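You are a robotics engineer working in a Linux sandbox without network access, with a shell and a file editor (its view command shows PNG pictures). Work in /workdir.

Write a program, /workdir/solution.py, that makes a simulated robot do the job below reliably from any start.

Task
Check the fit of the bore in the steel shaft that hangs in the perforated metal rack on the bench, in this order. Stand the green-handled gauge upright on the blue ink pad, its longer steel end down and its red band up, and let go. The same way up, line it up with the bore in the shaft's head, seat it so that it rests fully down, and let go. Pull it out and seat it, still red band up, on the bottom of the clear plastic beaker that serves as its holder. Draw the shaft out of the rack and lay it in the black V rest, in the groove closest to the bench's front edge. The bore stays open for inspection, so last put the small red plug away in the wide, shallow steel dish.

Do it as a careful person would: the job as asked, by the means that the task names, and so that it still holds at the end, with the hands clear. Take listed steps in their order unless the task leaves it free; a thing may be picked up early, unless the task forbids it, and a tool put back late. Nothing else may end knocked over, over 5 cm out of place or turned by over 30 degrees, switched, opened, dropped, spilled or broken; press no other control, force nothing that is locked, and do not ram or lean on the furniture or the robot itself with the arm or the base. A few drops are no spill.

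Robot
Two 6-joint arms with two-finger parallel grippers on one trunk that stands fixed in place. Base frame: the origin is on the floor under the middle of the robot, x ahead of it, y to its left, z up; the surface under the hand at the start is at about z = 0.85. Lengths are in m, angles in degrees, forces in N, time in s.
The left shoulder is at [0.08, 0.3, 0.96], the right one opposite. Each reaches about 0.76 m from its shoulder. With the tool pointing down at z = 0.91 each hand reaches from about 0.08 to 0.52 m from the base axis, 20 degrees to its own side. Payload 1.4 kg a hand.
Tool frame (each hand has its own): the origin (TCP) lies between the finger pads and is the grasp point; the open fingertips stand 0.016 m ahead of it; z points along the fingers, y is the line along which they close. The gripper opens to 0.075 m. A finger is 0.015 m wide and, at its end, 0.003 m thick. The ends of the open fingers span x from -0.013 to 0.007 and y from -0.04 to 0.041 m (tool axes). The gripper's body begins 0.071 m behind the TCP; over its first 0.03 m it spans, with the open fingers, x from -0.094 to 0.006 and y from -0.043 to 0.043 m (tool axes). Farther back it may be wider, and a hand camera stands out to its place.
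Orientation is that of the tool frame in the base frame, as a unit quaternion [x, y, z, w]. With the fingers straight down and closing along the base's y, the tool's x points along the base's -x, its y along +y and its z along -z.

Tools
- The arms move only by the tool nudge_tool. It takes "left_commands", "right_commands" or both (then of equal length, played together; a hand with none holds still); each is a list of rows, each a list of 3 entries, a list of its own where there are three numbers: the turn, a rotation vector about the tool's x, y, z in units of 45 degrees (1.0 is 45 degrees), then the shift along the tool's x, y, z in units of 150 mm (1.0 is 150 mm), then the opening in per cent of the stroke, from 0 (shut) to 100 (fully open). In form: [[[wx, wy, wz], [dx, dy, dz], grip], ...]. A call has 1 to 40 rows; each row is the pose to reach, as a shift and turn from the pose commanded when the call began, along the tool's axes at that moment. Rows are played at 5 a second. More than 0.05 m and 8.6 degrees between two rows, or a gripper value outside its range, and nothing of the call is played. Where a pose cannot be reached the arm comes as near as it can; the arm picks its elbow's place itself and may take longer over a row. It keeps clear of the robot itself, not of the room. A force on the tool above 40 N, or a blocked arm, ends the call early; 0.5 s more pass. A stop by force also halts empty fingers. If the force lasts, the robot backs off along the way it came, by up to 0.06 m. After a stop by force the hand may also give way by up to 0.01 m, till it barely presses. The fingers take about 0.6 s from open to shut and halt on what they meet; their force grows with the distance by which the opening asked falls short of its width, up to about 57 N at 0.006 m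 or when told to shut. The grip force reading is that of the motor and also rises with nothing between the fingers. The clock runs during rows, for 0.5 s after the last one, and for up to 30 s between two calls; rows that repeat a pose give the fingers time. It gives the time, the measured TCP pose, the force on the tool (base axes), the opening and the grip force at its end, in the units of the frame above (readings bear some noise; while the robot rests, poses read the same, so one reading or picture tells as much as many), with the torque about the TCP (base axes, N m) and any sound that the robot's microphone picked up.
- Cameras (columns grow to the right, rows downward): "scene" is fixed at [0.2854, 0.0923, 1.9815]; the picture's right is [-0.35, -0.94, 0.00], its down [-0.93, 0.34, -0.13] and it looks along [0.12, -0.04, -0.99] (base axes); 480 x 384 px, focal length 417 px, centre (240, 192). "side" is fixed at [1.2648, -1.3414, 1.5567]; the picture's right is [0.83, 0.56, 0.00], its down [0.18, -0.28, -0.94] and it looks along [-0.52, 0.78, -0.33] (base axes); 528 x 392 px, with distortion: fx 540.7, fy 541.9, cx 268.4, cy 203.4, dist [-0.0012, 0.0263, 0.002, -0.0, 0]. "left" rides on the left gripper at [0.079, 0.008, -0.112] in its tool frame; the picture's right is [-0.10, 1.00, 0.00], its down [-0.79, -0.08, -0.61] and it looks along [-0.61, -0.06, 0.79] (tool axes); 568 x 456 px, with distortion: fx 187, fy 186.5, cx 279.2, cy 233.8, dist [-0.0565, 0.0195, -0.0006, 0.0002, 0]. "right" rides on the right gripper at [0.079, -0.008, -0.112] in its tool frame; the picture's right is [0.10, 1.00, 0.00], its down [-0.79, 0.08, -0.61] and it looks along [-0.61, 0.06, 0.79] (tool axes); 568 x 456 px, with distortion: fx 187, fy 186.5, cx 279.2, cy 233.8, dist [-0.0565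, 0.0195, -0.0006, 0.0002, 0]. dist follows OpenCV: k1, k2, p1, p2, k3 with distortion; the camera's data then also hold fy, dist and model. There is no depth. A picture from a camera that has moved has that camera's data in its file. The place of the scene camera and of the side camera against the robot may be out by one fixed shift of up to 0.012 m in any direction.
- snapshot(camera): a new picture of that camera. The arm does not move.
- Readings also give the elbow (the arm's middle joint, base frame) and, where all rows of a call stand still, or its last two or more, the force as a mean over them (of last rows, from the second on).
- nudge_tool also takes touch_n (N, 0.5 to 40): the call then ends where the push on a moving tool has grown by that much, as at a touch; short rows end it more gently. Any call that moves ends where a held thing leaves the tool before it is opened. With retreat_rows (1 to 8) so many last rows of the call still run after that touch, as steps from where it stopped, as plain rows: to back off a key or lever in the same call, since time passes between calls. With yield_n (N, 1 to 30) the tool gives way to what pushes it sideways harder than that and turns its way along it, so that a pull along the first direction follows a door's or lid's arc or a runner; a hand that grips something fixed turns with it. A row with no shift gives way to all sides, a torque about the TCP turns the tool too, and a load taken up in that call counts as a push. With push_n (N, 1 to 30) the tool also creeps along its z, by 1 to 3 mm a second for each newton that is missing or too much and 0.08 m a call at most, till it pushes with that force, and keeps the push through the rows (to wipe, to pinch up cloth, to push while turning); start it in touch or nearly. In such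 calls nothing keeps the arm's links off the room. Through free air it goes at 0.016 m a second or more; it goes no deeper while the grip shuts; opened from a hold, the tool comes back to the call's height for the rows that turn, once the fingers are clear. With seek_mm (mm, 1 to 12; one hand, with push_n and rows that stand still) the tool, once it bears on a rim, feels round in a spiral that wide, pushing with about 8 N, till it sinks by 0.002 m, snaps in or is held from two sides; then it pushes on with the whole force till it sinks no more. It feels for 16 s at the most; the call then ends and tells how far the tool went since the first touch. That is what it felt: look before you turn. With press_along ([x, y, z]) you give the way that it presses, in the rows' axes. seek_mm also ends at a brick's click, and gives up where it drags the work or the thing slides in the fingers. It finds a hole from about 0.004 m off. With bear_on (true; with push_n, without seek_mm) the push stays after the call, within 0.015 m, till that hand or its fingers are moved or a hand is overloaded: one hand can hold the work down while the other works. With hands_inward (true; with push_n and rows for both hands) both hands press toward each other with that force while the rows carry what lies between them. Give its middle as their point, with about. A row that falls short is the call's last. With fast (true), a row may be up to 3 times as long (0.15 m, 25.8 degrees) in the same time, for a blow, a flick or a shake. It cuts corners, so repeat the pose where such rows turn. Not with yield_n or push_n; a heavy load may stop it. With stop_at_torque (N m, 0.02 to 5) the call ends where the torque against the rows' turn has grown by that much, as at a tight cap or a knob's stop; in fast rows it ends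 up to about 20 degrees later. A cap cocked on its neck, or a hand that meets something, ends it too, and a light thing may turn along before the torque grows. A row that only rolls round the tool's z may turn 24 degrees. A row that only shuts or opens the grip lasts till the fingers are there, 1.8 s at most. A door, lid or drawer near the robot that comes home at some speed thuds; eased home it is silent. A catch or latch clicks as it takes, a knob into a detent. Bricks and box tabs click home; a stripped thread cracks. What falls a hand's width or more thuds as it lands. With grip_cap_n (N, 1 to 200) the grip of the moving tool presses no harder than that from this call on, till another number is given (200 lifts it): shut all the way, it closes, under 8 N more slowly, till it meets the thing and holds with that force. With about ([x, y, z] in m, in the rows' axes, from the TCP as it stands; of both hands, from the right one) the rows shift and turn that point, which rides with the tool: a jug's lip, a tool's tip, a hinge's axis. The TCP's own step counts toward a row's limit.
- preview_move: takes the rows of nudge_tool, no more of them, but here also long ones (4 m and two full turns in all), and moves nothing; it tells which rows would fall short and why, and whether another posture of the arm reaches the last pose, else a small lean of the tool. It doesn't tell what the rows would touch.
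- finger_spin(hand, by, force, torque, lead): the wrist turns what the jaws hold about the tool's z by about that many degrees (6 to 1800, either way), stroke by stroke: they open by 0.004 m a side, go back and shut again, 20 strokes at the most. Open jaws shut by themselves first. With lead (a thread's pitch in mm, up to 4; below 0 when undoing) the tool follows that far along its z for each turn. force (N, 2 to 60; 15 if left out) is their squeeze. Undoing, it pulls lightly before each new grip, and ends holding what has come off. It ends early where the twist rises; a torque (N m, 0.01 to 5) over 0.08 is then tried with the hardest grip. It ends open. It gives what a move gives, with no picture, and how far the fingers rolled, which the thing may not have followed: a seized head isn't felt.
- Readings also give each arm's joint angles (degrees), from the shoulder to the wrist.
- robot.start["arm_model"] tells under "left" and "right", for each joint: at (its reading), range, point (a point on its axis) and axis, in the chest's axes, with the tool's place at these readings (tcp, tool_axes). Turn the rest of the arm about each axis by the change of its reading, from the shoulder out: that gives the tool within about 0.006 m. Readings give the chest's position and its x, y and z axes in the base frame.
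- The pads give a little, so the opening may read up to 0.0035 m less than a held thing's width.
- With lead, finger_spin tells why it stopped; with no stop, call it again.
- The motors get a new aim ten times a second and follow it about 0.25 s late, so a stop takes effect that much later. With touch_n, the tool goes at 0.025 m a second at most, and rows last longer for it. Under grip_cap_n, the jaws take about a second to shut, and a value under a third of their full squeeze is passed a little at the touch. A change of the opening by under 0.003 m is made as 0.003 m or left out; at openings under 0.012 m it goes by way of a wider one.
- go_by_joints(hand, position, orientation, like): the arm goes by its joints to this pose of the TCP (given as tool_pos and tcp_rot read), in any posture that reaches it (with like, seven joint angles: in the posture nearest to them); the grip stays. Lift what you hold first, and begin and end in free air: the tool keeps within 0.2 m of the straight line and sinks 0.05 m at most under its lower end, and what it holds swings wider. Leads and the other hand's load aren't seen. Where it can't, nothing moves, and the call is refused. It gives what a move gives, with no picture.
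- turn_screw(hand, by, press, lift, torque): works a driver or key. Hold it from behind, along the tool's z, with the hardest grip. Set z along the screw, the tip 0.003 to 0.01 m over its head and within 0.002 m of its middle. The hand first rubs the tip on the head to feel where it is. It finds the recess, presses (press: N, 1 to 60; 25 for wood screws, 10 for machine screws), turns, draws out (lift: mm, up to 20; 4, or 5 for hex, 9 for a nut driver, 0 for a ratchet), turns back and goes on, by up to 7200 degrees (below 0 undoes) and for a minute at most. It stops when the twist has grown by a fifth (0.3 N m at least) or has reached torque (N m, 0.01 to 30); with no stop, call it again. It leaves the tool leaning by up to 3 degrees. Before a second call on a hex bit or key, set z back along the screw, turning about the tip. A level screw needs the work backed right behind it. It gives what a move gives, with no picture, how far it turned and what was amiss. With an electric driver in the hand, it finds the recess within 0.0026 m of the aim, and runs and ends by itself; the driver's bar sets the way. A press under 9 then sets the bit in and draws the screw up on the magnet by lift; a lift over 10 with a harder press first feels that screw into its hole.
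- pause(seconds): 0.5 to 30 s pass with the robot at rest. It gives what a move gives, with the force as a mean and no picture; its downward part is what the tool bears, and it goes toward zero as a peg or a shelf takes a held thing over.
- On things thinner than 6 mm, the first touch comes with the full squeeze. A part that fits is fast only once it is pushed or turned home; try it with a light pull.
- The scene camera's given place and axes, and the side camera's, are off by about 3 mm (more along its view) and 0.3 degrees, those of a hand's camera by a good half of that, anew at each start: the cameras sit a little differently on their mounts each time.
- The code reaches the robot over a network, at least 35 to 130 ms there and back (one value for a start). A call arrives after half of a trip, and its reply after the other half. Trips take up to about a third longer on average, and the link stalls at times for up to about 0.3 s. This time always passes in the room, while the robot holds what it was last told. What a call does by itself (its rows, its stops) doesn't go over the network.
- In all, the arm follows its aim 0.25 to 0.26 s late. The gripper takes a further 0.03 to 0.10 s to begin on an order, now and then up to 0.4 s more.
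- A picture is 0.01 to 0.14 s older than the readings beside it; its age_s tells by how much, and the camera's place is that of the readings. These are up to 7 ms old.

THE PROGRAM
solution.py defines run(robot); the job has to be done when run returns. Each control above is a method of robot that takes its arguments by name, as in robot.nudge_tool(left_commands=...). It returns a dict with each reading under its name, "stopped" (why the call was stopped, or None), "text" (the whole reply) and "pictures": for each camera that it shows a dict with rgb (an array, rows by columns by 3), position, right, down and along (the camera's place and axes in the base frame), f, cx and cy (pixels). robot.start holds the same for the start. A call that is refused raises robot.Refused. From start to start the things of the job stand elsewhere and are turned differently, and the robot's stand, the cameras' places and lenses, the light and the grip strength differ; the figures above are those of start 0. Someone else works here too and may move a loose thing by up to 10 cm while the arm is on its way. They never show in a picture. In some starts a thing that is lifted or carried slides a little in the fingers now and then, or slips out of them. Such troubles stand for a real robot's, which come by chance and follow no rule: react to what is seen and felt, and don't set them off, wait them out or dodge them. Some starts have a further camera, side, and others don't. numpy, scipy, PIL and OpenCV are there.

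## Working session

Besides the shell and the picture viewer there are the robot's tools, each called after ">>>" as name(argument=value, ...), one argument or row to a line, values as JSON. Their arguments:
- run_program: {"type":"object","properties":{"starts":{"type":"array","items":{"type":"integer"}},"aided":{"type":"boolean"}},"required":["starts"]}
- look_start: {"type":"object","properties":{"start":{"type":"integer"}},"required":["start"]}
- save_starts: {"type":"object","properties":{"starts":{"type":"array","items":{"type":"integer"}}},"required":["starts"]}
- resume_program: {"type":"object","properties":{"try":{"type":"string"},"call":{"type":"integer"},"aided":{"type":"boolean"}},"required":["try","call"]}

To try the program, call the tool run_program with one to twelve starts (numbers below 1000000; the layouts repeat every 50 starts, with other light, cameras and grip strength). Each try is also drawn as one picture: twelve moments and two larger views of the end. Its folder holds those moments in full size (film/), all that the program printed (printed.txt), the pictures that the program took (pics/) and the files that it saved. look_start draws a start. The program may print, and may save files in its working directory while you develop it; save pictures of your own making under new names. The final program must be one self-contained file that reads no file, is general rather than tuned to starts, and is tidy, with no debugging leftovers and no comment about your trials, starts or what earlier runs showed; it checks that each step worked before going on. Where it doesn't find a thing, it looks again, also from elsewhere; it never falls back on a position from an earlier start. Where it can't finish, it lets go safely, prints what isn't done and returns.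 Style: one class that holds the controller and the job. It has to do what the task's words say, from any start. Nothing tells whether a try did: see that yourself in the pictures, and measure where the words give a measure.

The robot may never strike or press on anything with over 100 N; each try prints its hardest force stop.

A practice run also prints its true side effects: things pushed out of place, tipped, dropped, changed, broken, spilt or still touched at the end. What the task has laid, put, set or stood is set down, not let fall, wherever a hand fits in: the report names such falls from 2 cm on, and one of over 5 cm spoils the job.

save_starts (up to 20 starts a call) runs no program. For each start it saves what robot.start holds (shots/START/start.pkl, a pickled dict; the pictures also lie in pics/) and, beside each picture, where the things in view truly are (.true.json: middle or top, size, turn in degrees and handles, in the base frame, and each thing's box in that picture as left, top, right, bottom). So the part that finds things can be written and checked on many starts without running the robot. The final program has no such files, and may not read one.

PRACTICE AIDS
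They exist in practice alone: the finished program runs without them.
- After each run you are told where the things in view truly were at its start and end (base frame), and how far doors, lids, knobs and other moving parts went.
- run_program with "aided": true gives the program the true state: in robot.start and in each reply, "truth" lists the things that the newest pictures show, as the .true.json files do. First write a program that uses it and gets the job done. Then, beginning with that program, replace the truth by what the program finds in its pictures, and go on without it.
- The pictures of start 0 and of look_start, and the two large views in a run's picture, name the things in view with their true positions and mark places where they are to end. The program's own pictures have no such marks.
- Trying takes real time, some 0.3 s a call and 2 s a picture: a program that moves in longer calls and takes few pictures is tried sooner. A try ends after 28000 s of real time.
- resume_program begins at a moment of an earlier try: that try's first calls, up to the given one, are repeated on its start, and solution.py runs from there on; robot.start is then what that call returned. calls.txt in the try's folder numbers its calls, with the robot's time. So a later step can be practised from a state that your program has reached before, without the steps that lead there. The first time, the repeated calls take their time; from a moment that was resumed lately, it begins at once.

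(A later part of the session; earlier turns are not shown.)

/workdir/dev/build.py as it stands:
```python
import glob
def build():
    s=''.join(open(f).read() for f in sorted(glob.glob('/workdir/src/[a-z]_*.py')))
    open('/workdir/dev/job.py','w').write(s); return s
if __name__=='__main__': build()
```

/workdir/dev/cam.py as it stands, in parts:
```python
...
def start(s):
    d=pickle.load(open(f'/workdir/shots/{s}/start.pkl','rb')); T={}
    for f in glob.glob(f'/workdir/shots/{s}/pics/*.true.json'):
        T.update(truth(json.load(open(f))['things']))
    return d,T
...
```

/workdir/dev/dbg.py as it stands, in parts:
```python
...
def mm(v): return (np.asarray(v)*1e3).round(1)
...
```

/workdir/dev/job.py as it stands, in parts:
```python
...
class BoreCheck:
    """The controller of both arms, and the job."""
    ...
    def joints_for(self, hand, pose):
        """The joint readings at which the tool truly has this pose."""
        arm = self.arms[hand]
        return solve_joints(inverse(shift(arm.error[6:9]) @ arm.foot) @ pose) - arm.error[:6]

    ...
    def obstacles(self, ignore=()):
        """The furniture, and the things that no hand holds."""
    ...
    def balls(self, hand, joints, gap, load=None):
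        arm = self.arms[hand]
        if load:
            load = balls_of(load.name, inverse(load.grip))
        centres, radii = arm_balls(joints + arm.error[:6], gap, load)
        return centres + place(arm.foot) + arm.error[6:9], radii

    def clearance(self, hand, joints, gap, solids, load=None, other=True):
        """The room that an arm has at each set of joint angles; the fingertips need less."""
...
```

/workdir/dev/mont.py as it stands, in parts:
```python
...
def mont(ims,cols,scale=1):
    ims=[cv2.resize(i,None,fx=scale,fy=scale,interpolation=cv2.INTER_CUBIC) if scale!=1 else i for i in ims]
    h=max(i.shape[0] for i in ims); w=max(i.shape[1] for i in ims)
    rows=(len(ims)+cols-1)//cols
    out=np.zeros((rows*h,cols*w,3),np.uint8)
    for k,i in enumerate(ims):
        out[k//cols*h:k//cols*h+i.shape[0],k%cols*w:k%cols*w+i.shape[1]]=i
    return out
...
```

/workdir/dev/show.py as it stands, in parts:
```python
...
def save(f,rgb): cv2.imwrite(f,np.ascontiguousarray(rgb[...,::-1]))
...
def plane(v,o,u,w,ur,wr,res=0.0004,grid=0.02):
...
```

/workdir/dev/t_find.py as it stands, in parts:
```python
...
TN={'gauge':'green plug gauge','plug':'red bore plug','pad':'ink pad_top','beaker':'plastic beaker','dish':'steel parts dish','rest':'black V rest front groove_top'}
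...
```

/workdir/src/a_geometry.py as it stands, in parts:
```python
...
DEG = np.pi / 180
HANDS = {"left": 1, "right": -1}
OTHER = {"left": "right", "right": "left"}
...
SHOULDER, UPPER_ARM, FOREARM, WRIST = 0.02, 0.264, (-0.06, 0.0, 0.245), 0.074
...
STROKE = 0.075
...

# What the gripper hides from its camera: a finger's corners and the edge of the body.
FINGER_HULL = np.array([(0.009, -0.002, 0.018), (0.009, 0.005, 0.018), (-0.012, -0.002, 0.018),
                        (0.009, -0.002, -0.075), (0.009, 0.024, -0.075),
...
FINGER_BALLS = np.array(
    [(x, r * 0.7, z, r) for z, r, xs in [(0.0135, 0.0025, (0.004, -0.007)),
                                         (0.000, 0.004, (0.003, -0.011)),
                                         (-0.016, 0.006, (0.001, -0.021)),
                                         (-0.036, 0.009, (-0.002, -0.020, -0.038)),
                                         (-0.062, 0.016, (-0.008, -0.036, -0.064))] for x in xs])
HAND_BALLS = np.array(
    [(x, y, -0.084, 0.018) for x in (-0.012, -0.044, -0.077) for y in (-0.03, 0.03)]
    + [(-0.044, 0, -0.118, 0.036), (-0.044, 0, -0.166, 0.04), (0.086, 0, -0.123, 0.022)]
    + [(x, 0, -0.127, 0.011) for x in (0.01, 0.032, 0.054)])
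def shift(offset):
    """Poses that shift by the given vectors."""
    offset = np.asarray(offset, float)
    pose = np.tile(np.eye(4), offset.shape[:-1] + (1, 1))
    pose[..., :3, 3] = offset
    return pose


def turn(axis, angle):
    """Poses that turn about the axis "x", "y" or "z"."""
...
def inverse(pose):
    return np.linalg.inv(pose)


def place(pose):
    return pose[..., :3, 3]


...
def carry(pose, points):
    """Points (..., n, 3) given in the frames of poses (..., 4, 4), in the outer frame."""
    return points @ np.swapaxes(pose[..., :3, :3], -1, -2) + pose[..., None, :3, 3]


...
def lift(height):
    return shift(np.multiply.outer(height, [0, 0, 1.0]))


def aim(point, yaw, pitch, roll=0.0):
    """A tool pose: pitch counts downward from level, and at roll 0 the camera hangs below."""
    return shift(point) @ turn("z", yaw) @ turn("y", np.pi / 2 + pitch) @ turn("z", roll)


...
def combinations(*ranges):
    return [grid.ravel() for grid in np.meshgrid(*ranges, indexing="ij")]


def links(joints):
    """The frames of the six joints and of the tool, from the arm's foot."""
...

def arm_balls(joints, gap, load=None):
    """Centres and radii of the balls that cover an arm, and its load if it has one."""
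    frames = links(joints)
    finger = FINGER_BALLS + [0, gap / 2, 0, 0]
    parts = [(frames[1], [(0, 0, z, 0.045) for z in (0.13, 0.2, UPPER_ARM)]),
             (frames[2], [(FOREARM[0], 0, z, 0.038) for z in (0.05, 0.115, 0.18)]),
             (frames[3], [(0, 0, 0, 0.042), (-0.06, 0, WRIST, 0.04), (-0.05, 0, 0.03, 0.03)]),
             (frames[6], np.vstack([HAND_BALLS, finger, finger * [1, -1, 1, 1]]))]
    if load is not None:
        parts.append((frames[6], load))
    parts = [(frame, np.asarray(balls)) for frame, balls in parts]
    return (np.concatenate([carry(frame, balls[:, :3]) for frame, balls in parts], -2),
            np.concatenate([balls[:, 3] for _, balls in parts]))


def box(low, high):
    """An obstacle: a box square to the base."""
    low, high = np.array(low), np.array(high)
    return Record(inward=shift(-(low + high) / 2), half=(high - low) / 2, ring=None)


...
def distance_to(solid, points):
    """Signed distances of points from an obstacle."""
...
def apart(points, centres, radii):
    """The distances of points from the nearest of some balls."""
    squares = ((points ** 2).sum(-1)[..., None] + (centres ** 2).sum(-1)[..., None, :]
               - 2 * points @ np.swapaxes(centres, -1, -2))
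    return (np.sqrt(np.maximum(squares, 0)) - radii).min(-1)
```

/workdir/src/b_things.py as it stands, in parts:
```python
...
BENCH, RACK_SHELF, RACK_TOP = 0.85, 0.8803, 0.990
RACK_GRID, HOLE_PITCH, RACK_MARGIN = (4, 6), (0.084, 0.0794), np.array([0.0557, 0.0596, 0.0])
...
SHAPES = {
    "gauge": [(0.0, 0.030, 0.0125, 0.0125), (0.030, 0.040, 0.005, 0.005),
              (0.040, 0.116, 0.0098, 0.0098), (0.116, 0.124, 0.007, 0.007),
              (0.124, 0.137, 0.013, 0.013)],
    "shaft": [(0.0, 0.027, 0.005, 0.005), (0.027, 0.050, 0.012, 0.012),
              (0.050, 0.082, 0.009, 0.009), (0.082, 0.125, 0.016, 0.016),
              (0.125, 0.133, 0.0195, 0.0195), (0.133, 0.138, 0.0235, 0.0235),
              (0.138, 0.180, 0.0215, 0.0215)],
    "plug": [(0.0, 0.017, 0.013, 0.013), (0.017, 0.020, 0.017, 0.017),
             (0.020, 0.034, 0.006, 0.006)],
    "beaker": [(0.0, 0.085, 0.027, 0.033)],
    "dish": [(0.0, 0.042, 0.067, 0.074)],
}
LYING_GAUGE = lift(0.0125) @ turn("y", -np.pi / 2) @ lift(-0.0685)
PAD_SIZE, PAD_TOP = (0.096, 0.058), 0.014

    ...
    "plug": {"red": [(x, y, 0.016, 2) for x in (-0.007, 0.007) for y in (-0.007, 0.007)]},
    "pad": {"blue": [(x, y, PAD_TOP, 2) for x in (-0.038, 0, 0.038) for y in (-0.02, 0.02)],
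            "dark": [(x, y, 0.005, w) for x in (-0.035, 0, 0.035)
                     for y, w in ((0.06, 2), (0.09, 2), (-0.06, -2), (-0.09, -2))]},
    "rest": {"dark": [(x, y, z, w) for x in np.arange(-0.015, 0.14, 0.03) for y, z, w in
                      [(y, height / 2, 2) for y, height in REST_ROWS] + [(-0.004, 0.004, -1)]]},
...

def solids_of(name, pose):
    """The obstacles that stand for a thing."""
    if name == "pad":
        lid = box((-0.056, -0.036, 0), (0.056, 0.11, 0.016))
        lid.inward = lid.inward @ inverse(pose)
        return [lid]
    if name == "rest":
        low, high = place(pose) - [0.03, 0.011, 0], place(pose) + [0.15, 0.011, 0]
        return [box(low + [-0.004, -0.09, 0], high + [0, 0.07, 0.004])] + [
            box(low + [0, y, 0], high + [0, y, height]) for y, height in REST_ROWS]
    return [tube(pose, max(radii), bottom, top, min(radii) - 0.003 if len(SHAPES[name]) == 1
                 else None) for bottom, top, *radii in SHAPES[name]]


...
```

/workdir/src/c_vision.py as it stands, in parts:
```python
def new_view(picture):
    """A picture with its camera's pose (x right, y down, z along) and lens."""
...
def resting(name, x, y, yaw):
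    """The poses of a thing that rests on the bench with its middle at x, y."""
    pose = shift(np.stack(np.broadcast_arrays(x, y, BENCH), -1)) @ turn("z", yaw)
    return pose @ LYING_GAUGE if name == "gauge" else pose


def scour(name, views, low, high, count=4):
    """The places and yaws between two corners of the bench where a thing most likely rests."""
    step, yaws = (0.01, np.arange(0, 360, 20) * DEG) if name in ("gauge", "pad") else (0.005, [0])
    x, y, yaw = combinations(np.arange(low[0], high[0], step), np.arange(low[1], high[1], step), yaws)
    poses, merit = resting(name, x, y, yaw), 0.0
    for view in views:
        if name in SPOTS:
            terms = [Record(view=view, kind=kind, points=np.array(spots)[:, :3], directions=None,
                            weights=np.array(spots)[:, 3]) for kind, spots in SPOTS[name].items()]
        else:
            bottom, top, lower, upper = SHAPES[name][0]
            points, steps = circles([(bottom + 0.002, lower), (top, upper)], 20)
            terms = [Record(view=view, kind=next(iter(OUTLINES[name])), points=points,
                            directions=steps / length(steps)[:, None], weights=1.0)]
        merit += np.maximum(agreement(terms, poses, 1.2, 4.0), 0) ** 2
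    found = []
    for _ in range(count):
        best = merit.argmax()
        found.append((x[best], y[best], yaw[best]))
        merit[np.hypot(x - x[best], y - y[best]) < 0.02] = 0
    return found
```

View /workdir/v/a.png

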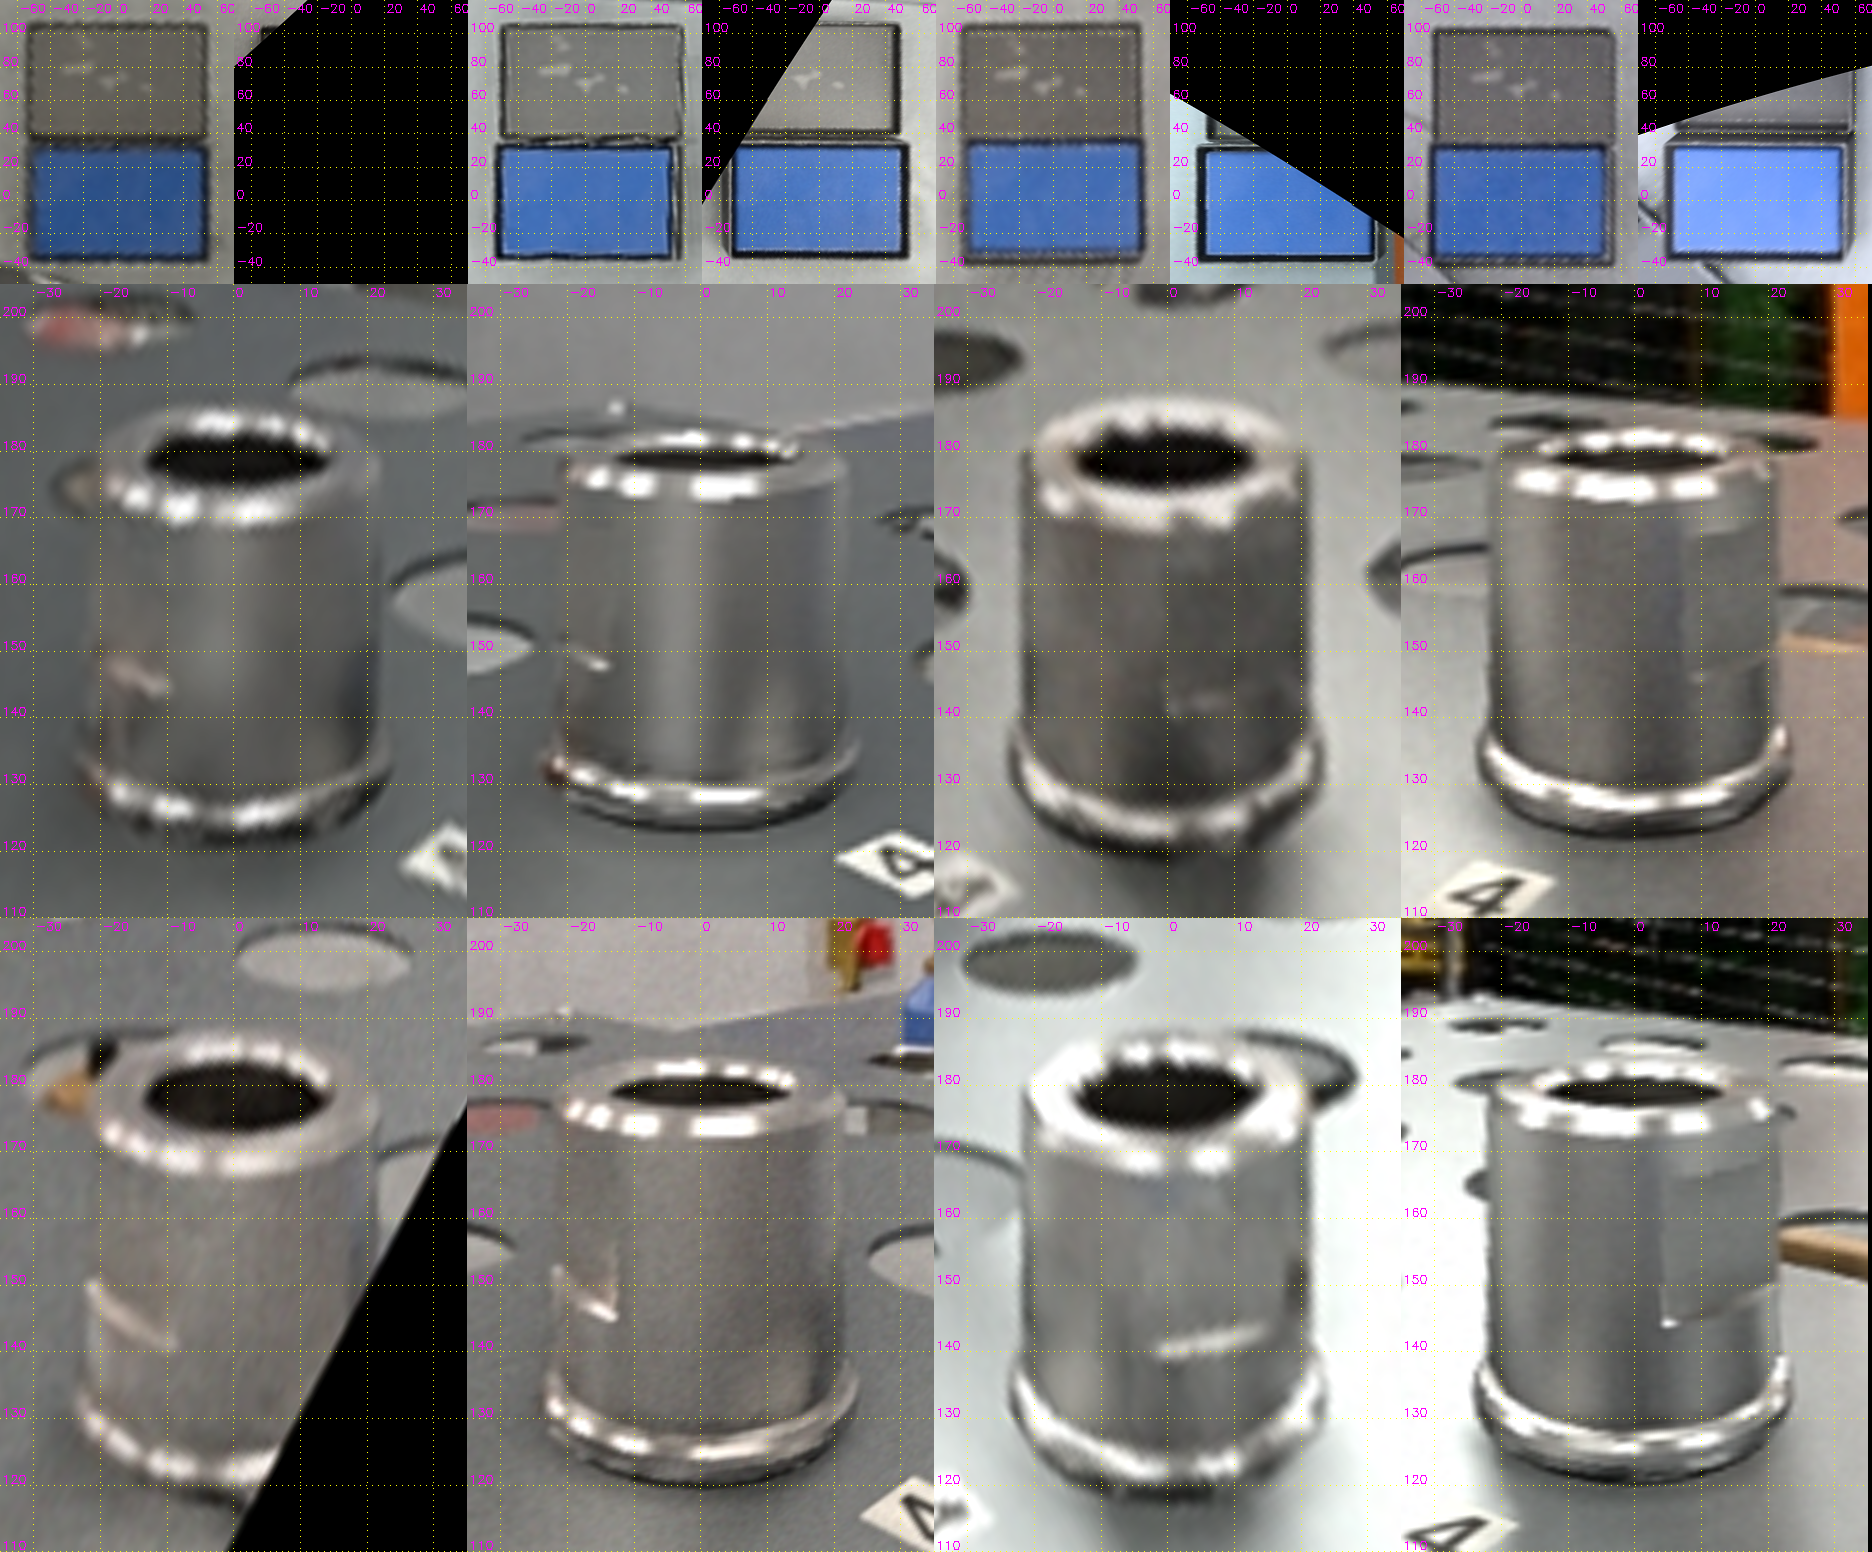

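```bash
cd /workdir; python - <<'E'
s=open('src/b_things.py').read()
s=s.replace("(0.096, 0.058), 0.014","(0.106, 0.067), 0.014")
s=s.replace('''(-0.02, 0.02)],
            "dark": [(x, y, 0.005, w) for x in (-0.035, 0, 0.035)
                     for y, w in ((0.06, 2), (0.09, 2), (-0.06, -2), (-0.09, -2))]},
''','''(-0.02, 0.02)]
            + [(x, y, PAD_TOP, -2) for x, y in ((0.07, 0), (-0.07, 0), (0, 0.05), (0, -0.05))]},
''')
s=s.replace("(0.0, 0.042, 0.067, 0.074)","(0.0, 0.040, 0.066, 0.0725)").replace("(0.0, 0.085, 0.027, 0.033)","(0.001, 0.084, 0.027, 0.032)")
s=s.replace("(0.125, 0.133, 0.0195, 0.0195), (0.133, 0.138, 0.0235, 0.0235),\n              (0.138, 0.180, 0.0215, 0.0215)","(0.125, 0.132, 0.0195, 0.0195), (0.132, 0.137, 0.0235, 0.0235),\n              (0.137, 0.179, 0.0215, 0.0215)")
s=s.replace('''        lid = box((-0.056, -0.036, 0), (0.056, 0.11, 0.016))
        lid.inward = lid.inward @ inverse(pose)
        return [lid]
''','''        tin = box((-0.056, -0.037, 0), (0.056, 0.037, PAD_TOP + 0.002))
        tin.inward = tin.inward @ inverse(pose)
        return [tin]
''')
s=s.replace('''

def solids_of''','''
# Where things may be held: the place along the axis, the width there, and a cost.
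HOLDS = {"gauge": [(0.055, 0.018, 0.3), (0.07, 0.018, 0.0), (0.085, 0.018, 0.0),
                   (0.1, 0.018, 0.3), (0.1305, 0.025, 0.6)],
         "shaft": [(0.096, 0.032, 0.4), (0.103, 0.032, 0.2), (0.11, 0.032, 0.0),
                   (0.157, 0.043, 0.5), (0.164, 0.043, 0.7)],
         "plug": [(0.0185, 0.034, 0.0), (0.029, 0.012, 1.5)]}
BACK_OFF = 0.055


def solids_of''')
s+='''

def grips_of(name):
    """Tool poses in a thing's frame at which the fingers meet just the section that they hold."""
    index, lean, short = combinations(range(len(HOLDS[name])), np.arange(-30, 211, 10) * DEG,
                                      (-0.004, 0.0, 0.004, 0.008))
    height, width, cost = np.array(HOLDS[name])[index].T
    poses = (lift(height) @ aim([0, 0, 0], 0, lean) @ shift([0.003, 0, 0]) @ lift(-short))
    good = np.ones(len(poses), bool)
    for bottom, top, radius, _ in SHAPES[name]:
        across, along = combinations(np.linspace(-1, 1, 7), np.linspace(bottom, top, 12))
        chord = np.sqrt(np.maximum(radius ** 2 - width ** 2 / 4, 0))
        points = np.stack(np.broadcast_arrays(np.outer(chord, across), 0, along), -1)
        x, _, z = np.moveaxis(carry(inverse(poses), points), -1, 0)
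        on_finger = (z < 0.019) & (x < 0.01) & (x > np.minimum(z, 0) - 0.018)
        good &= ~(on_finger.any(1) & (radius > width / 2 + 0.0015))
    cost = cost + (np.maximum(short, 0) / 0.008) ** 2 + 0.1 * (short >= 0)
    return Record(poses=poses[good], width=width[good], cost=cost[good], height=height[good],
                  lean=lean[good])


def site_at(kind, pose, rise, spare=0.04, cost=0.0):
    """A place where a thing rests: its poses on the way out, and the fingers' spare opening."""
    return Record(kind=kind, path=lift(np.linspace(0, rise, 3)) @ pose, spare=spare, cost=cost)


def rack_sites(pose, shoulder):
    """Ways to draw the shaft from the rack: up, then leaning more or less toward a shoulder."""
    hole = np.r_[place(pose)[:2], RACK_TOP]
    toward = shift(hole) @ turn("z", np.arctan2(*(shoulder - hole)[1::-1]))
    rises, shares = np.array([0, 0.03, 0.06, 0.09, 0.12, 0.148]), np.array([0, 0, 0.5, 1, 1, 1])
    return [Record(kind="rack", spare=0.04, cost=(lean / 20) ** 2,
                   path=toward @ turn("y", shares * lean * DEG) @ lift(rises) @ inverse(toward)
                   @ pose) for lean in (0, 10, 18, 26)]
'''
open('src/b_things.py','w').write(s)
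s=open('src/c_vision.py').read()
s=s.replace('''(0.01, np.arange(0, 360, 20) * DEG) if name in ("gauge", "pad") else (0.005, [0])''','''(0.01, np.arange(0, 360, 20) * DEG) if name in ("gauge", "pad") else (0.005, [0])''')
open('src/c_vision.py','w').write(s)
E
cat > src/f_plan.py <<'E'

    # Choosing grips.

    def stances(self, hand, name, grips, site, limit=3000):
        """The ways in which a hand can serve a site, cheapest first.

        Each is a grip's number, that grip spun about the thing's axis, and a cost.
        """
        number, spin = combinations(np.flatnonzero(np.isfinite(grips.cost)),
                                    np.arange(0, 360, 7.5) * DEG)
        holds = turn("z", spin) @ grips.poses[number]
        poses = np.concatenate([[site.path[0] @ holds @ lift(-BACK_OFF)],
                                site.path[:, None] @ holds])
        joints = self.joints_for(hand, poses)
        slack = self.slack(joints).min(0)
        swing = np.abs(np.diff(joints, axis=0)).max((0, 2))
        cost = (site.cost + (7 * DEG / (np.maximum(slack, 0) + 3 * DEG)) ** 2
                + (swing / (30 * DEG)) ** 2 + (poses[1, :, 2, 1] / 0.5) ** 2
                + 0.3 * (joints[1, :, 4] / (60 * DEG)) ** 2)
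        if site.kind == "bore":
            cost += np.maximum(grips.lean[number] / (30 * DEG) - 1, 0)
        solids = self.obstacles(ignore=[name])
        chosen = np.flatnonzero((slack > 0) & (swing < 45 * DEG))
        tips = carry(poses[1, chosen], np.array([(-0.003, 0, 0.012), (-0.044, 0, -0.1)]))
        chosen = chosen[np.min([distance_to(solid, tips) for solid in solids], (0, 2)) > 0.002]
        chosen = chosen[np.argsort((cost + grips.cost[number])[chosen])[:limit]]
        joints = joints[:, chosen]
        gap = np.minimum(grips.width[number[chosen]] + site.spare, STROKE)
        room = np.minimum(
            self.clearance(hand, joints[[0, 1, -1]], gap, solids, other=False).min(0),
            self.clearance(hand, joints[1], gap, solids_of(name, site.path[0]), other=False))
        cost = cost[chosen] + (0.012 / np.maximum(room, 1e-4)) ** 2
        order = np.argsort(cost)
        order = order[room[order] > 0.004]
        return Record(number=number[chosen][order], holds=holds[chosen][order], cost=cost[order],
                      joints=joints[:, order], gap=gap[order])

    def best_stances(self, hand, name, grips, sites):
        """For each grip the cheapest stance at any of the sites, and the costs of these."""
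        best, costs = {}, np.full(len(grips.cost), np.inf)
        for site in sites:
            found = self.stances(hand, name, grips, site)
            for number, first in zip(*np.unique(found.number, return_index=True)):
                if found.cost[first] < costs[number]:
                    costs[number] = found.cost[first]
                    best[number] = Record(hand=hand, site=site, hold=found.holds[first],
                                          width=grips.width[number], gap=found.gap[first])
        return best, costs

    def plan(self, name, sources, target):
        """The stances that bring a thing to a target: two, or four with a change of hands.

        The sources are the sites, hand by hand, from which the thing can be taken.
        """
        grips = grips_of(name)
        takes = {hand: self.best_stances(hand, name, grips, sources[hand]) for hand in HANDS}
        puts = {hand: self.best_stances(hand, name, grips, [target]) for hand in HANDS}
        plans = []
        for hand in HANDS:
            total = grips.cost + takes[hand][1] + puts[hand][1]
            if np.isfinite(total.min()):
                number = total.argmin()
                plans.append((total.min(), [takes[hand][0][number], puts[hand][0][number]]))
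        for hand in HANDS if name != "plug" else ():
            costs = [grips.cost + takes[hand][1], grips.cost + puts[OTHER[hand]][1]]
            bound = min([cost for cost, _ in plans], default=np.inf) - HANDOVER_COST
            for cost, numbers, stances in self.handovers(hand, name, grips, costs, bound):
                plans.append((cost + HANDOVER_COST, [takes[hand][0][numbers[0]], *stances,
                                                     puts[OTHER[hand]][0][numbers[1]]]))
        return min(plans, key=lambda plan: plan[0], default=(np.inf, None))

    def handovers(self, giver, name, grips, costs, bound):
        """Ways to pass a thing to the other hand, given what each grip costs either hand."""
        hands, middle = (giver, OTHER[giver]), SHAPES[name][-1][1] / 2
        for point in HANDOVER_POINTS if costs[0].min() + costs[1].min() < bound else ():
            site = Record(kind="air", path=(shift(point) @ lift(-middle))[None], spare=0.04, cost=0)
            sides = [self.stances(hand, name, Record(**{**vars(grips), "cost": cost}), site, 1000)
                     for hand, cost in zip(hands, costs)]
            first, second = combinations(*(np.arange(len(side.cost)) for side in sides))
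            numbers = sides[0].number[first], sides[1].number[second]
            spacing = np.abs(grips.height[numbers[0]] - grips.height[numbers[1]])
            total = (sides[0].cost[first] + sides[1].cost[second] + costs[0][numbers[0]]
                     + costs[1][numbers[1]] + (0.04 / (spacing + 1e-3)) ** 4)
            order = np.argsort(total)[:4000]
            for pairs in np.array_split(order[total[order] < bound], 10):
                (ours, sizes), (theirs, _) = (
                    self.balls(hand, side.joints[1, index[pairs]], side.gap[index[pairs]])
                    for hand, side, index in zip(hands, sides, (first, second)))
                room = (apart(ours, theirs, sizes) - sizes).min(-1)
                if (room > 0.012).any():
                    rated = np.where(room > 0.012, total[pairs] + (0.02 / room) ** 2, np.inf)
                    pair, bound = pairs[rated.argmin()], rated.min()
                    yield bound, [number[pair] for number in numbers], [
                        Record(hand=hand, site=site, hold=side.holds[index[pair]],
                               width=grips.width[number[pair]], gap=side.gap[index[pair]])
                        for hand, side, index, number in zip(hands, sides, (first, second), numbers)]
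                    break
E
python - <<'E'
s=open('/workdir/src/a_geometry.py').read()
a=s.index('def arm_balls'); b=s.index('def box')
s=s[:a]+'''def arm_balls(joints, gap, load=None):
    """Centres and radii of the balls that cover an arm, and its load if it has one."""
    frames = links(joints)
    finger = FINGER_BALLS + np.multiply.outer(gap, [[0, 0.5, 0, 0]])
    parts = [(frames[1], [(0, 0, z, 0.045) for z in (0.13, 0.2, UPPER_ARM)]),
             (frames[2], [(FOREARM[0], 0, z, 0.038) for z in (0.05, 0.115, 0.18)]),
             (frames[3], [(0, 0, 0, 0.042), (-0.06, 0, WRIST, 0.04), (-0.05, 0, 0.03, 0.03)]),
             (frames[6], HAND_BALLS)] + ([] if load is None else [(frames[6], load)])
    parts = [(frame, np.asarray(balls)) for frame, balls in parts]
    centres = [carry(frame, balls[..., :3]) for frame, balls
               in parts + [(frames[6], finger), (frames[6], finger * [1, -1, 1, 1])]]
    radii = [balls[:, 3] for _, balls in parts] + 2 * [FINGER_BALLS[:, 3]]
    return np.concatenate(centres, -2), np.concatenate(radii)


'''+s[b:]
s=s.replace('''
# What the gripper hides''','''
# Where a thing may change hands, and what that costs against an awkward grip.
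HANDOVER_POINTS = [(0.44, 0.0, 1.1), (0.42, 0.1, 1.08), (0.42, -0.1, 1.08), (0.38, 0.0, 1.04)]
HANDOVER_COST = 2.5

# What the gripper hides''')
open('/workdir/src/a_geometry.py','w').write(s)
E
python dev/build.py; cd dev; cat > t_plan.py <<'E'
from show import *
from cam import start
from t_find import TN
LAID=shift([0,0.004,0.0385])@turn('x',np.pi/2)@lift(-0.09)
def world(s):
    d,T=start(s)
    class R: start=d
    J=BoreCheck(R); b=T['bore']['c']
    grid=np.c_[tuple(combinations(range(4),range(6)))]*HOLE_PITCH; J.holes=np.c_[grid-grid[2]+b[:2],np.full(24,RACK_TOP)]
    import pickle
    for n,k in TN.items():
        if k in T:
            c=T[k]['c']; J.things[n]=resting(n,c[0],c[1],T[k]['yaw']*DEG if n=='pad' else 0)
        else: print('missing',s,n)
    J.things['shaft']=shift([b[0],b[1],0.858]); return J
def desc(J,st):
    p=st.site.path[0]@st.hold; q=J.joints_for(st.hand,p); z=inverse(st.hold)
    lean=np.arctan2(-st.hold[2,2],-st.hold[2,0]); pitch=np.arcsin(-p[2,2])
    return '%s:%s g%3.0f l%4.0f p%3.0f q5%4.0f q6%4.0f'%(st.hand[0],st.site.kind,1e3*st.hold[2,3],lean/DEG,pitch/DEG,q[4]/DEG,q[5]/DEG)
if __name__=='__main__':
  for s in eval(sys.argv[1]):
    J=world(s); th=J.things; t=time.time()
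    sites=[site_at('bench',th['gauge'],0.04),site_at('pad',th['pad']@lift(PAD_TOP),0.03),site_at('bore',th['shaft']@lift(0.141),0.052),site_at('beaker',th['beaker']@lift(0.004),0.096)]
    jobs=[('gauge',{h:[a] for h in HANDS},b) for a,b in zip(sites,sites[1:])]
    jobs+=[('shaft',{h:rack_sites(th['shaft'],place(J.arms[h].foot)) for h in HANDS},site_at('rest',th['rest']@LAID,0.04,0.015)),('plug',{h:[site_at('bench',th['plug'],0.04,0.026)] for h in HANDS},site_at('dish',th['dish']@lift(0.003),0.055,0.02))]
    print(s,mm(place(th['shaft'])[:2]))
    for name,src,dst in jobs:
        t=time.time(); c,P=J.plan(name,src,dst); th[name]=dst.path[0]
        print('   %5.1f %.1fs'%(c,time.time()-t),' | '.join(desc(J,x) for x in P) if P else 'NONE', P[0].site.cost if P and name=='shaft' else '')
E
python t_plan.py "[0,3,12,21,38]"
```

```text
0 [650.  82.]
     5.0 1.7s r:bench g 76 l 160 p 70 q5  13 q6  40 | r:pad g 76 l 160 p 20 q5 -69 q6  73 
     2.9 1.2s r:pad g128 l  -0 p -0 q5 -62 q6   0 | r:bore g128 l  -0 p -0 q5   4 q6  -0 
     1.6 1.3s l:bore g127 l  10 p 10 q5   3 q6   1 | l:beaker g127 l  10 p 10 q5  28 q6   5 
     7.9 2.5s l:rack g161 l  10 p 10 q5   3 q6   1 | l:air g161 l  10 p 10 q5  31 q6   6 | r:air g 93 l  -0 p -0 q5 -43 q6   0 | r:rest g 93 l  -0 p 75 q5   0 q6  91 0.0
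     1.4 0.8s l:bench g 22 l  80 p 80 q5  -1 q6  -3 | l:dish g 22 l  80 p 80 q5  -0 q6  -2 
3 [650. -18.]
     4.9 1.6s r:bench g 76 l 160 p 70 q5  11 q6  31 | r:pad g 76 l 160 p 20 q5 -69 q6  68 
     2.1 1.1s r:pad g 67 l  20 p 20 q5  45 q6  22 | r:bore g 67 l  20 p 20 q5   4 q6   1 
     3.3 1.3s r:bore g127 l  10 p 10 q5   4 q6   1 | r:beaker g127 l  10 p 10 q5 -57 q6 -16 
     8.2 2.6s l:rack g161 l  -0 p -0 q5   2 q6  -0 | l:air g161 l  -0 p -0 q5  37 q6  -0 | r:air g 93 l  -0 p -0 q5 -48 q6   0 | r:rest g 93 l  -0 p 67 q5  -4 q6  80 0.0
     1.5 0.9s l:bench g 22 l  80 p 80 q5  -0 q6  -0 | l:dish g 22 l  80 p 80 q5  -0 q6  -1 
12 [700. -18.]
     4.9 1.6s r:bench g 91 l 160 p 70 q5  10 q6  28 | r:pad g 91 l 160 p 20 q5 -69 q6 108 
     2.4 0.9s r:pad g128 l  -0 p -0 q5 -27 q6   0 | r:bore g128 l  -0 p -0 q5   2 q6  -0 
     2.5 1.0s r:bore g128 l  -0 p -0 q5   2 q6  -0 | r:beaker g128 l  -0 p -0 q5 -12 q6   0 
     8.5 1.8s l:rack g161 l  10 p 10 q5   5 q6   1 | l:air g161 l  10 p 10 q5  36 q6   7 | r:air g 93 l -10 p-10 q5 -28 q6   5 | r:rest g 93 l -10 p 59 q5   6 q6  84 0.25
     1.7 0.7s l:bench g 20 l  60 p 60 q5   2 q6   3 | l:dish g 20 l  60 p 60 q5  -3 q6  -5 
21 [600.  32.]
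     4.9 2.0s r:bench g 91 l 160 p 70 q5  14 q6  41 | r:pad g 91 l 160 p 20 q5 -70 q6  81 
     1.5 1.4s l:pad g 66 l  20 p 20 q5  58 q6  35 | l:bore g 66 l  20 p 20 q5   4 q6   2 
     1.6 1.3s r:bore g127 l  10 p 10 q5   2 q6   0 | r:beaker g127 l  10 p 10 q5  24 q6   4 
     7.6 2.4s l:rack g161 l  10 p 10 q5   5 q6   1 | l:air g161 l  10 p 10 q5  31 q6   6 | r:air g 93 l  -0 p -0 q5 -43 q6   0 | r:rest g 93 l  -0 p 75 q5  -1 q6  85 0.0
     1.5 1.0s l:bench g 22 l  80 p 80 q5   0 q6   0 | l:dish g 22 l  80 p 80 q5  -0 q6  -3 
38 [750.  32.]
     5.6 1.5s r:bench g136 l 160 p 70 q5  11 q6  33 | r:pad g136 l 160 p 20 q5 -70 q6  96 
     6.4 1.8s r:pad g128 l  40 p 40 q5   6 q6   5 | r:air g128 l  40 p 40 q5   1 q6   1 | l:air g 66 l -10 p-10 q5  32 q6  -6 | l:bore g 66 l -10 p-10 q5  -8 q6   1 
     6.4 1.6s l:bore g 66 l -10 p-10 q5  -8 q6   1 | l:air g 66 l -10 p-10 q5  32 q6  -6 | r:air g128 l  40 p 40 q5   1 q6   1 | r:beaker g128 l  40 p 40 q5   4 q6   3 
     9.6 1.5s l:rack g161 l  -0 p -0 q5   2 q6  -0 | l:air g161 l  -0 p -0 q5  32 q6  -0 | r:air g 93 l -10 p-10 q5 -42 q6   9 | r:rest g 93 l -10 p 51 q5   9 q6  89 0.25
     6.0 0.5s l:bench g 21 l  40 p 40 q5   0 q6   0 | l:dish g 21 l  40 p 40 q5 -26 q6 -24 
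```

```bash
cd /workdir/dev; (python t_plan.py "range(0,25)" > /tmp/p1.txt 2>&1 &  python t_plan.py "range(25,50)" > /tmp/p2.txt 2>&1; wait); cat /tmp/p1.txt /tmp/p2.txt > /tmp/p.txt; grep -c . /tmp/p.txt; grep -B5 -E "NONE|missing|Error" /tmp/p.txt | head -70; python - <<'E'
import re,numpy as np
L=[l for l in open('/tmp/p.txt') if l.startswith('   ')]
for k in range(5):
    R=L[k::5]; c=np.array([float(l.split()[0]) for l in R]); print(k,'air',sum('air' in l for l in R),np.percentile(c[np.isfinite(c)],[0,50,90,100]))
    for i in np.argsort(-c)[:3]: print('    ',i,R[i].rstrip())
E
```

```text
Still running in the background as job /tmp/bash_jobs.1000/b1077e8f85f4 (pid 2963).
```

```bash
wc -l /tmp/p1.txt /tmp/p2.txt; top -bn1 | head -12
```

```text
   86 /tmp/p1.txt
   86 /tmp/p2.txt
  172 total
top - 08:28:38 up  1:46,  0 users,  load average: 3.89, 3.39, 1.98
Tasks: 84 total, 3 running, 81 sleep, 0 d-sleep, 0 stopped, 0 zombie
%Cpu(s): 95.1 us,  4.9 sy,  0.0 ni,  0.0 id,  0.0 wa,  0.0 hi,  0.0 si,  0.0 st 
MiB Mem :   3984.7 total,   3084.7 free,    651.3 used,    468.7 buff/cache     
MiB Swap:      0.0 total,      0.0 free,      0.0 used.   3333.4 avail Mem 

  PID USER      PR  NI    VIRT    RES    SHR S  %CPU  %MEM     TIME+ COMMAND
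 2966 agent     20   0  587828 212792  51596 R  98.8   5.2   9:36.08 python3.13
 2967 agent     20   0  575204 199912  51512 R  98.8   4.9   9:38.20 python3.13
  437 root      20   0   29700  24108   5648 S   4.9   0.6   0:44.36 python3.13
 2989 agent     20   0    8484   5560   3304 R   4.9   0.1   0:00.01 top
    1 root      10 -10   65668  13336   9976 S   0.0   0.3   0:19.25 process_a+
```

```bash
kill -- -$(cat /tmp/bash_jobs.1000/b1077e8f85f4/pid); cd /workdir/dev; export OMP_NUM_THREADS=1 OPENBLAS_NUM_THREADS=1; cat > sum_plan.py <<'E'
import re,numpy as np
L=[l for l in open('/tmp/p.txt') if l.startswith('   ')]
for k in range(5):
    R=L[k::5]; c=np.array([float(l.split()[0]) for l in R]); print(k,'air',sum('air' in l for l in R),np.percentile(c[np.isfinite(c)],[0,50,90,100]))
    for i in np.argsort(-c)[:4]: print('    ',i,R[i].rstrip())
E
time (python t_plan.py "range(0,25)" > /tmp/p1.txt 2>&1 &  python t_plan.py "range(25,50)" > /tmp/p2.txt 2>&1; wait); cat /tmp/p1.txt /tmp/p2.txt > /tmp/p.txt; grep -E "missing|Error" /tmp/p.txt | head; python sum_plan.py
```

```text
0 air 3 [4.8  4.9  5.71 9.5 ]
     19      9.5 2.4s l:bench g 61 l 160 p 70 q5 -10 q6 -29 | l:air g 61 l 160 p 20 q5  70 q6-102 | r:air g126 l  40 p 40 q5  -9 q6  -8 | r:pad g126 l  40 p 40 q5   2 q6   2
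     16      9.4 2.4s l:bench g 61 l 160 p 70 q5 -10 q6 -29 | l:air g 61 l 160 p 20 q5  70 q6-102 | r:air g128 l  40 p 40 q5  -9 q6  -8 | r:pad g128 l  40 p 40 q5   0 q6   0
     39      9.3 2.4s l:bench g 61 l 160 p 70 q5 -10 q6 -29 | l:air g 61 l 160 p 20 q5  70 q6-103 | r:air g128 l  40 p 40 q5  -9 q6  -8 | r:pad g128 l  40 p 40 q5   2 q6   2
     11      5.9 1.7s r:bench g 61 l 160 p 70 q5  10 q6  30 | r:pad g 61 l 160 p 20 q5 -69 q6  69
1 air 12 [1.5  2.35 5.91 6.8 ]
     39      6.8 2.9s r:pad g128 l  40 p 40 q5   2 q6   2 | r:air g128 l  40 p 40 q5  -9 q6  -7 | l:air g 67 l  -0 p -0 q5  38 q6  -0 | l:bore g 67 l  -0 p -0 q5  -1 q6   0
     38      6.4 1.8s r:pad g128 l  40 p 40 q5   6 q6   5 | r:air g128 l  40 p 40 q5   1 q6   1 | l:air g 66 l -10 p-10 q5  32 q6  -6 | l:bore g 66 l -10 p-10 q5  -8 q6   1
     47      6.4 1.6s r:pad g128 l  40 p 40 q5   3 q6   3 | r:air g128 l  40 p 40 q5   1 q6   1 | l:air g 66 l -10 p-10 q5  33 q6  -6 | l:bore g 66 l -10 p-10 q5  -8 q6   1
     2      6.0 2.5s r:pad g126 l  30 p 30 q5  24 q6  15 | r:air g126 l  30 p 30 q5 -16 q6 -10 | l:air g 67 l -10 p-10 q5  21 q6  -4 | l:bore g 67 l -10 p-10 q5 -20 q6   4
2 air 2 [1.4 1.9 2.5 6.5]
     47      6.5 1.6s l:bore g 66 l -10 p-10 q5  -8 q6   1 | l:air g 66 l -10 p-10 q5  22 q6  -4 | r:air g126 l  30 p 30 q5 -16 q6 -10 | r:beaker g126 l  30 p 30 q5  18 q6  11
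     38      6.4 1.4s l:bore g 66 l -10 p-10 q5  -8 q6   1 | l:air g 66 l -10 p-10 q5  32 q6  -6 | r:air g128 l  40 p 40 q5   1 q6   1 | r:beaker g128 l  40 p 40 q5   4 q6   3
     3      3.3 1.2s r:bore g127 l  10 p 10 q5   4 q6   1 | r:beaker g127 l  10 p 10 q5 -57 q6 -16
     15      3.1 1.2s r:bore g128 l  -0 p -0 q5   2 q6  -0 | r:beaker g128 l  -0 p -0 q5 -62 q6   0
3 air 49 [7.6  8.1  8.52 9.6 ]
     28      inf 1.6s NONE
     38      9.6 1.5s l:rack g161 l  -0 p -0 q5   2 q6  -0 | l:air g161 l  -0 p -0 q5  32 q6  -0 | r:air g 93 l -10 p-10 q5 -42 q6   9 | r:rest g 93 l -10 p 51 q5   9 q6  89 0.25
     47      9.6 1.5s l:rack g161 l  -0 p -0 q5   2 q6  -0 | l:air g161 l  -0 p -0 q5  32 q6  -0 | r:air g 93 l -10 p-10 q5 -42 q6   9 | r:rest g 93 l -10 p 51 q5   9 q6  89 0.25
     40      9.1 2.1s l:rack g161 l  -0 p -0 q5  -0 q6   0 | l:air g161 l  -0 p -0 q5  38 q6  -0 | r:air g 99 l 150 p 30 q5 -59 q6 102 | r:rest g 99 l 150 p 49 q5 -33 q6 -96 0.0
4 air 0 [1.4  1.6  3.32 6.  ]
     47      inf 0.3s NONE
     38      6.0 0.4s l:bench g 21 l  40 p 40 q5   0 q6   0 | l:dish g 21 l  40 p 40 q5 -26 q6 -24
     49      4.5 0.8s l:bench g 19 l  40 p 40 q5 -26 q6 -25 | l:dish g 19 l  40 p 40 q5  26 q6  24
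     17      4.4 0.4s l:bench g 21 l  40 p 40 q5 -10 q6  -8 | l:dish g 21 l  40 p 40 q5  27 q6  25
real	3m2.955s
user	5m46.320s
sys	0m10.462s
```

```bash
cd /workdir/dev; export OMP_NUM_THREADS=1 OPENBLAS_NUM_THREADS=1; python - <<'E'
from t_plan import *
ims=[]
for s in (28,47,40,38):
    J=world(s); print(s,{k:mm(place(p)[:2]).tolist() for k,p in J.things.items()})
    d,T=start(s); v=new_view(d['pictures']['scene']); ims.append(plane(v,[0,0,0.87],[0,-1,0],[1,0,0],(-0.4,0.55),(0.28,0.85),0.001,0.1))
save('/workdir/v/a.png',mont(ims,2))
E
```

```text
28 {'gauge': [515.5, 30.0], 'plug': [560.0, 88.0], 'pad': [378.0, -260.0], 'beaker': [530.0, -251.0], 'dish': [443.0, 400.0], 'rest': [610.0, -250.0], 'shaft': [650.0, 82.0]}
47 {'gauge': [615.5, -20.0], 'plug': [680.0, -71.0], 'pad': [448.0, -391.0], 'beaker': [489.0, -116.0], 'dish': [591.0, 338.0], 'rest': [710.0, -300.0], 'shaft': [750.0, 32.0]}
40 {'gauge': [565.5, -20.0], 'plug': [470.0, 48.0], 'pad': [461.0, -307.0], 'beaker': [570.0, -188.0], 'dish': [572.0, 313.0], 'rest': [660.0, -300.0], 'shaft': [700.0, 32.0]}
38 {'gauge': [615.5, -20.0], 'plug': [649.0, -36.0], 'pad': [466.0, -321.0], 'beaker': [488.0, -155.0], 'dish': [553.0, 253.0], 'rest': [710.0, -300.0], 'shaft': [750.0, 32.0]}
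```

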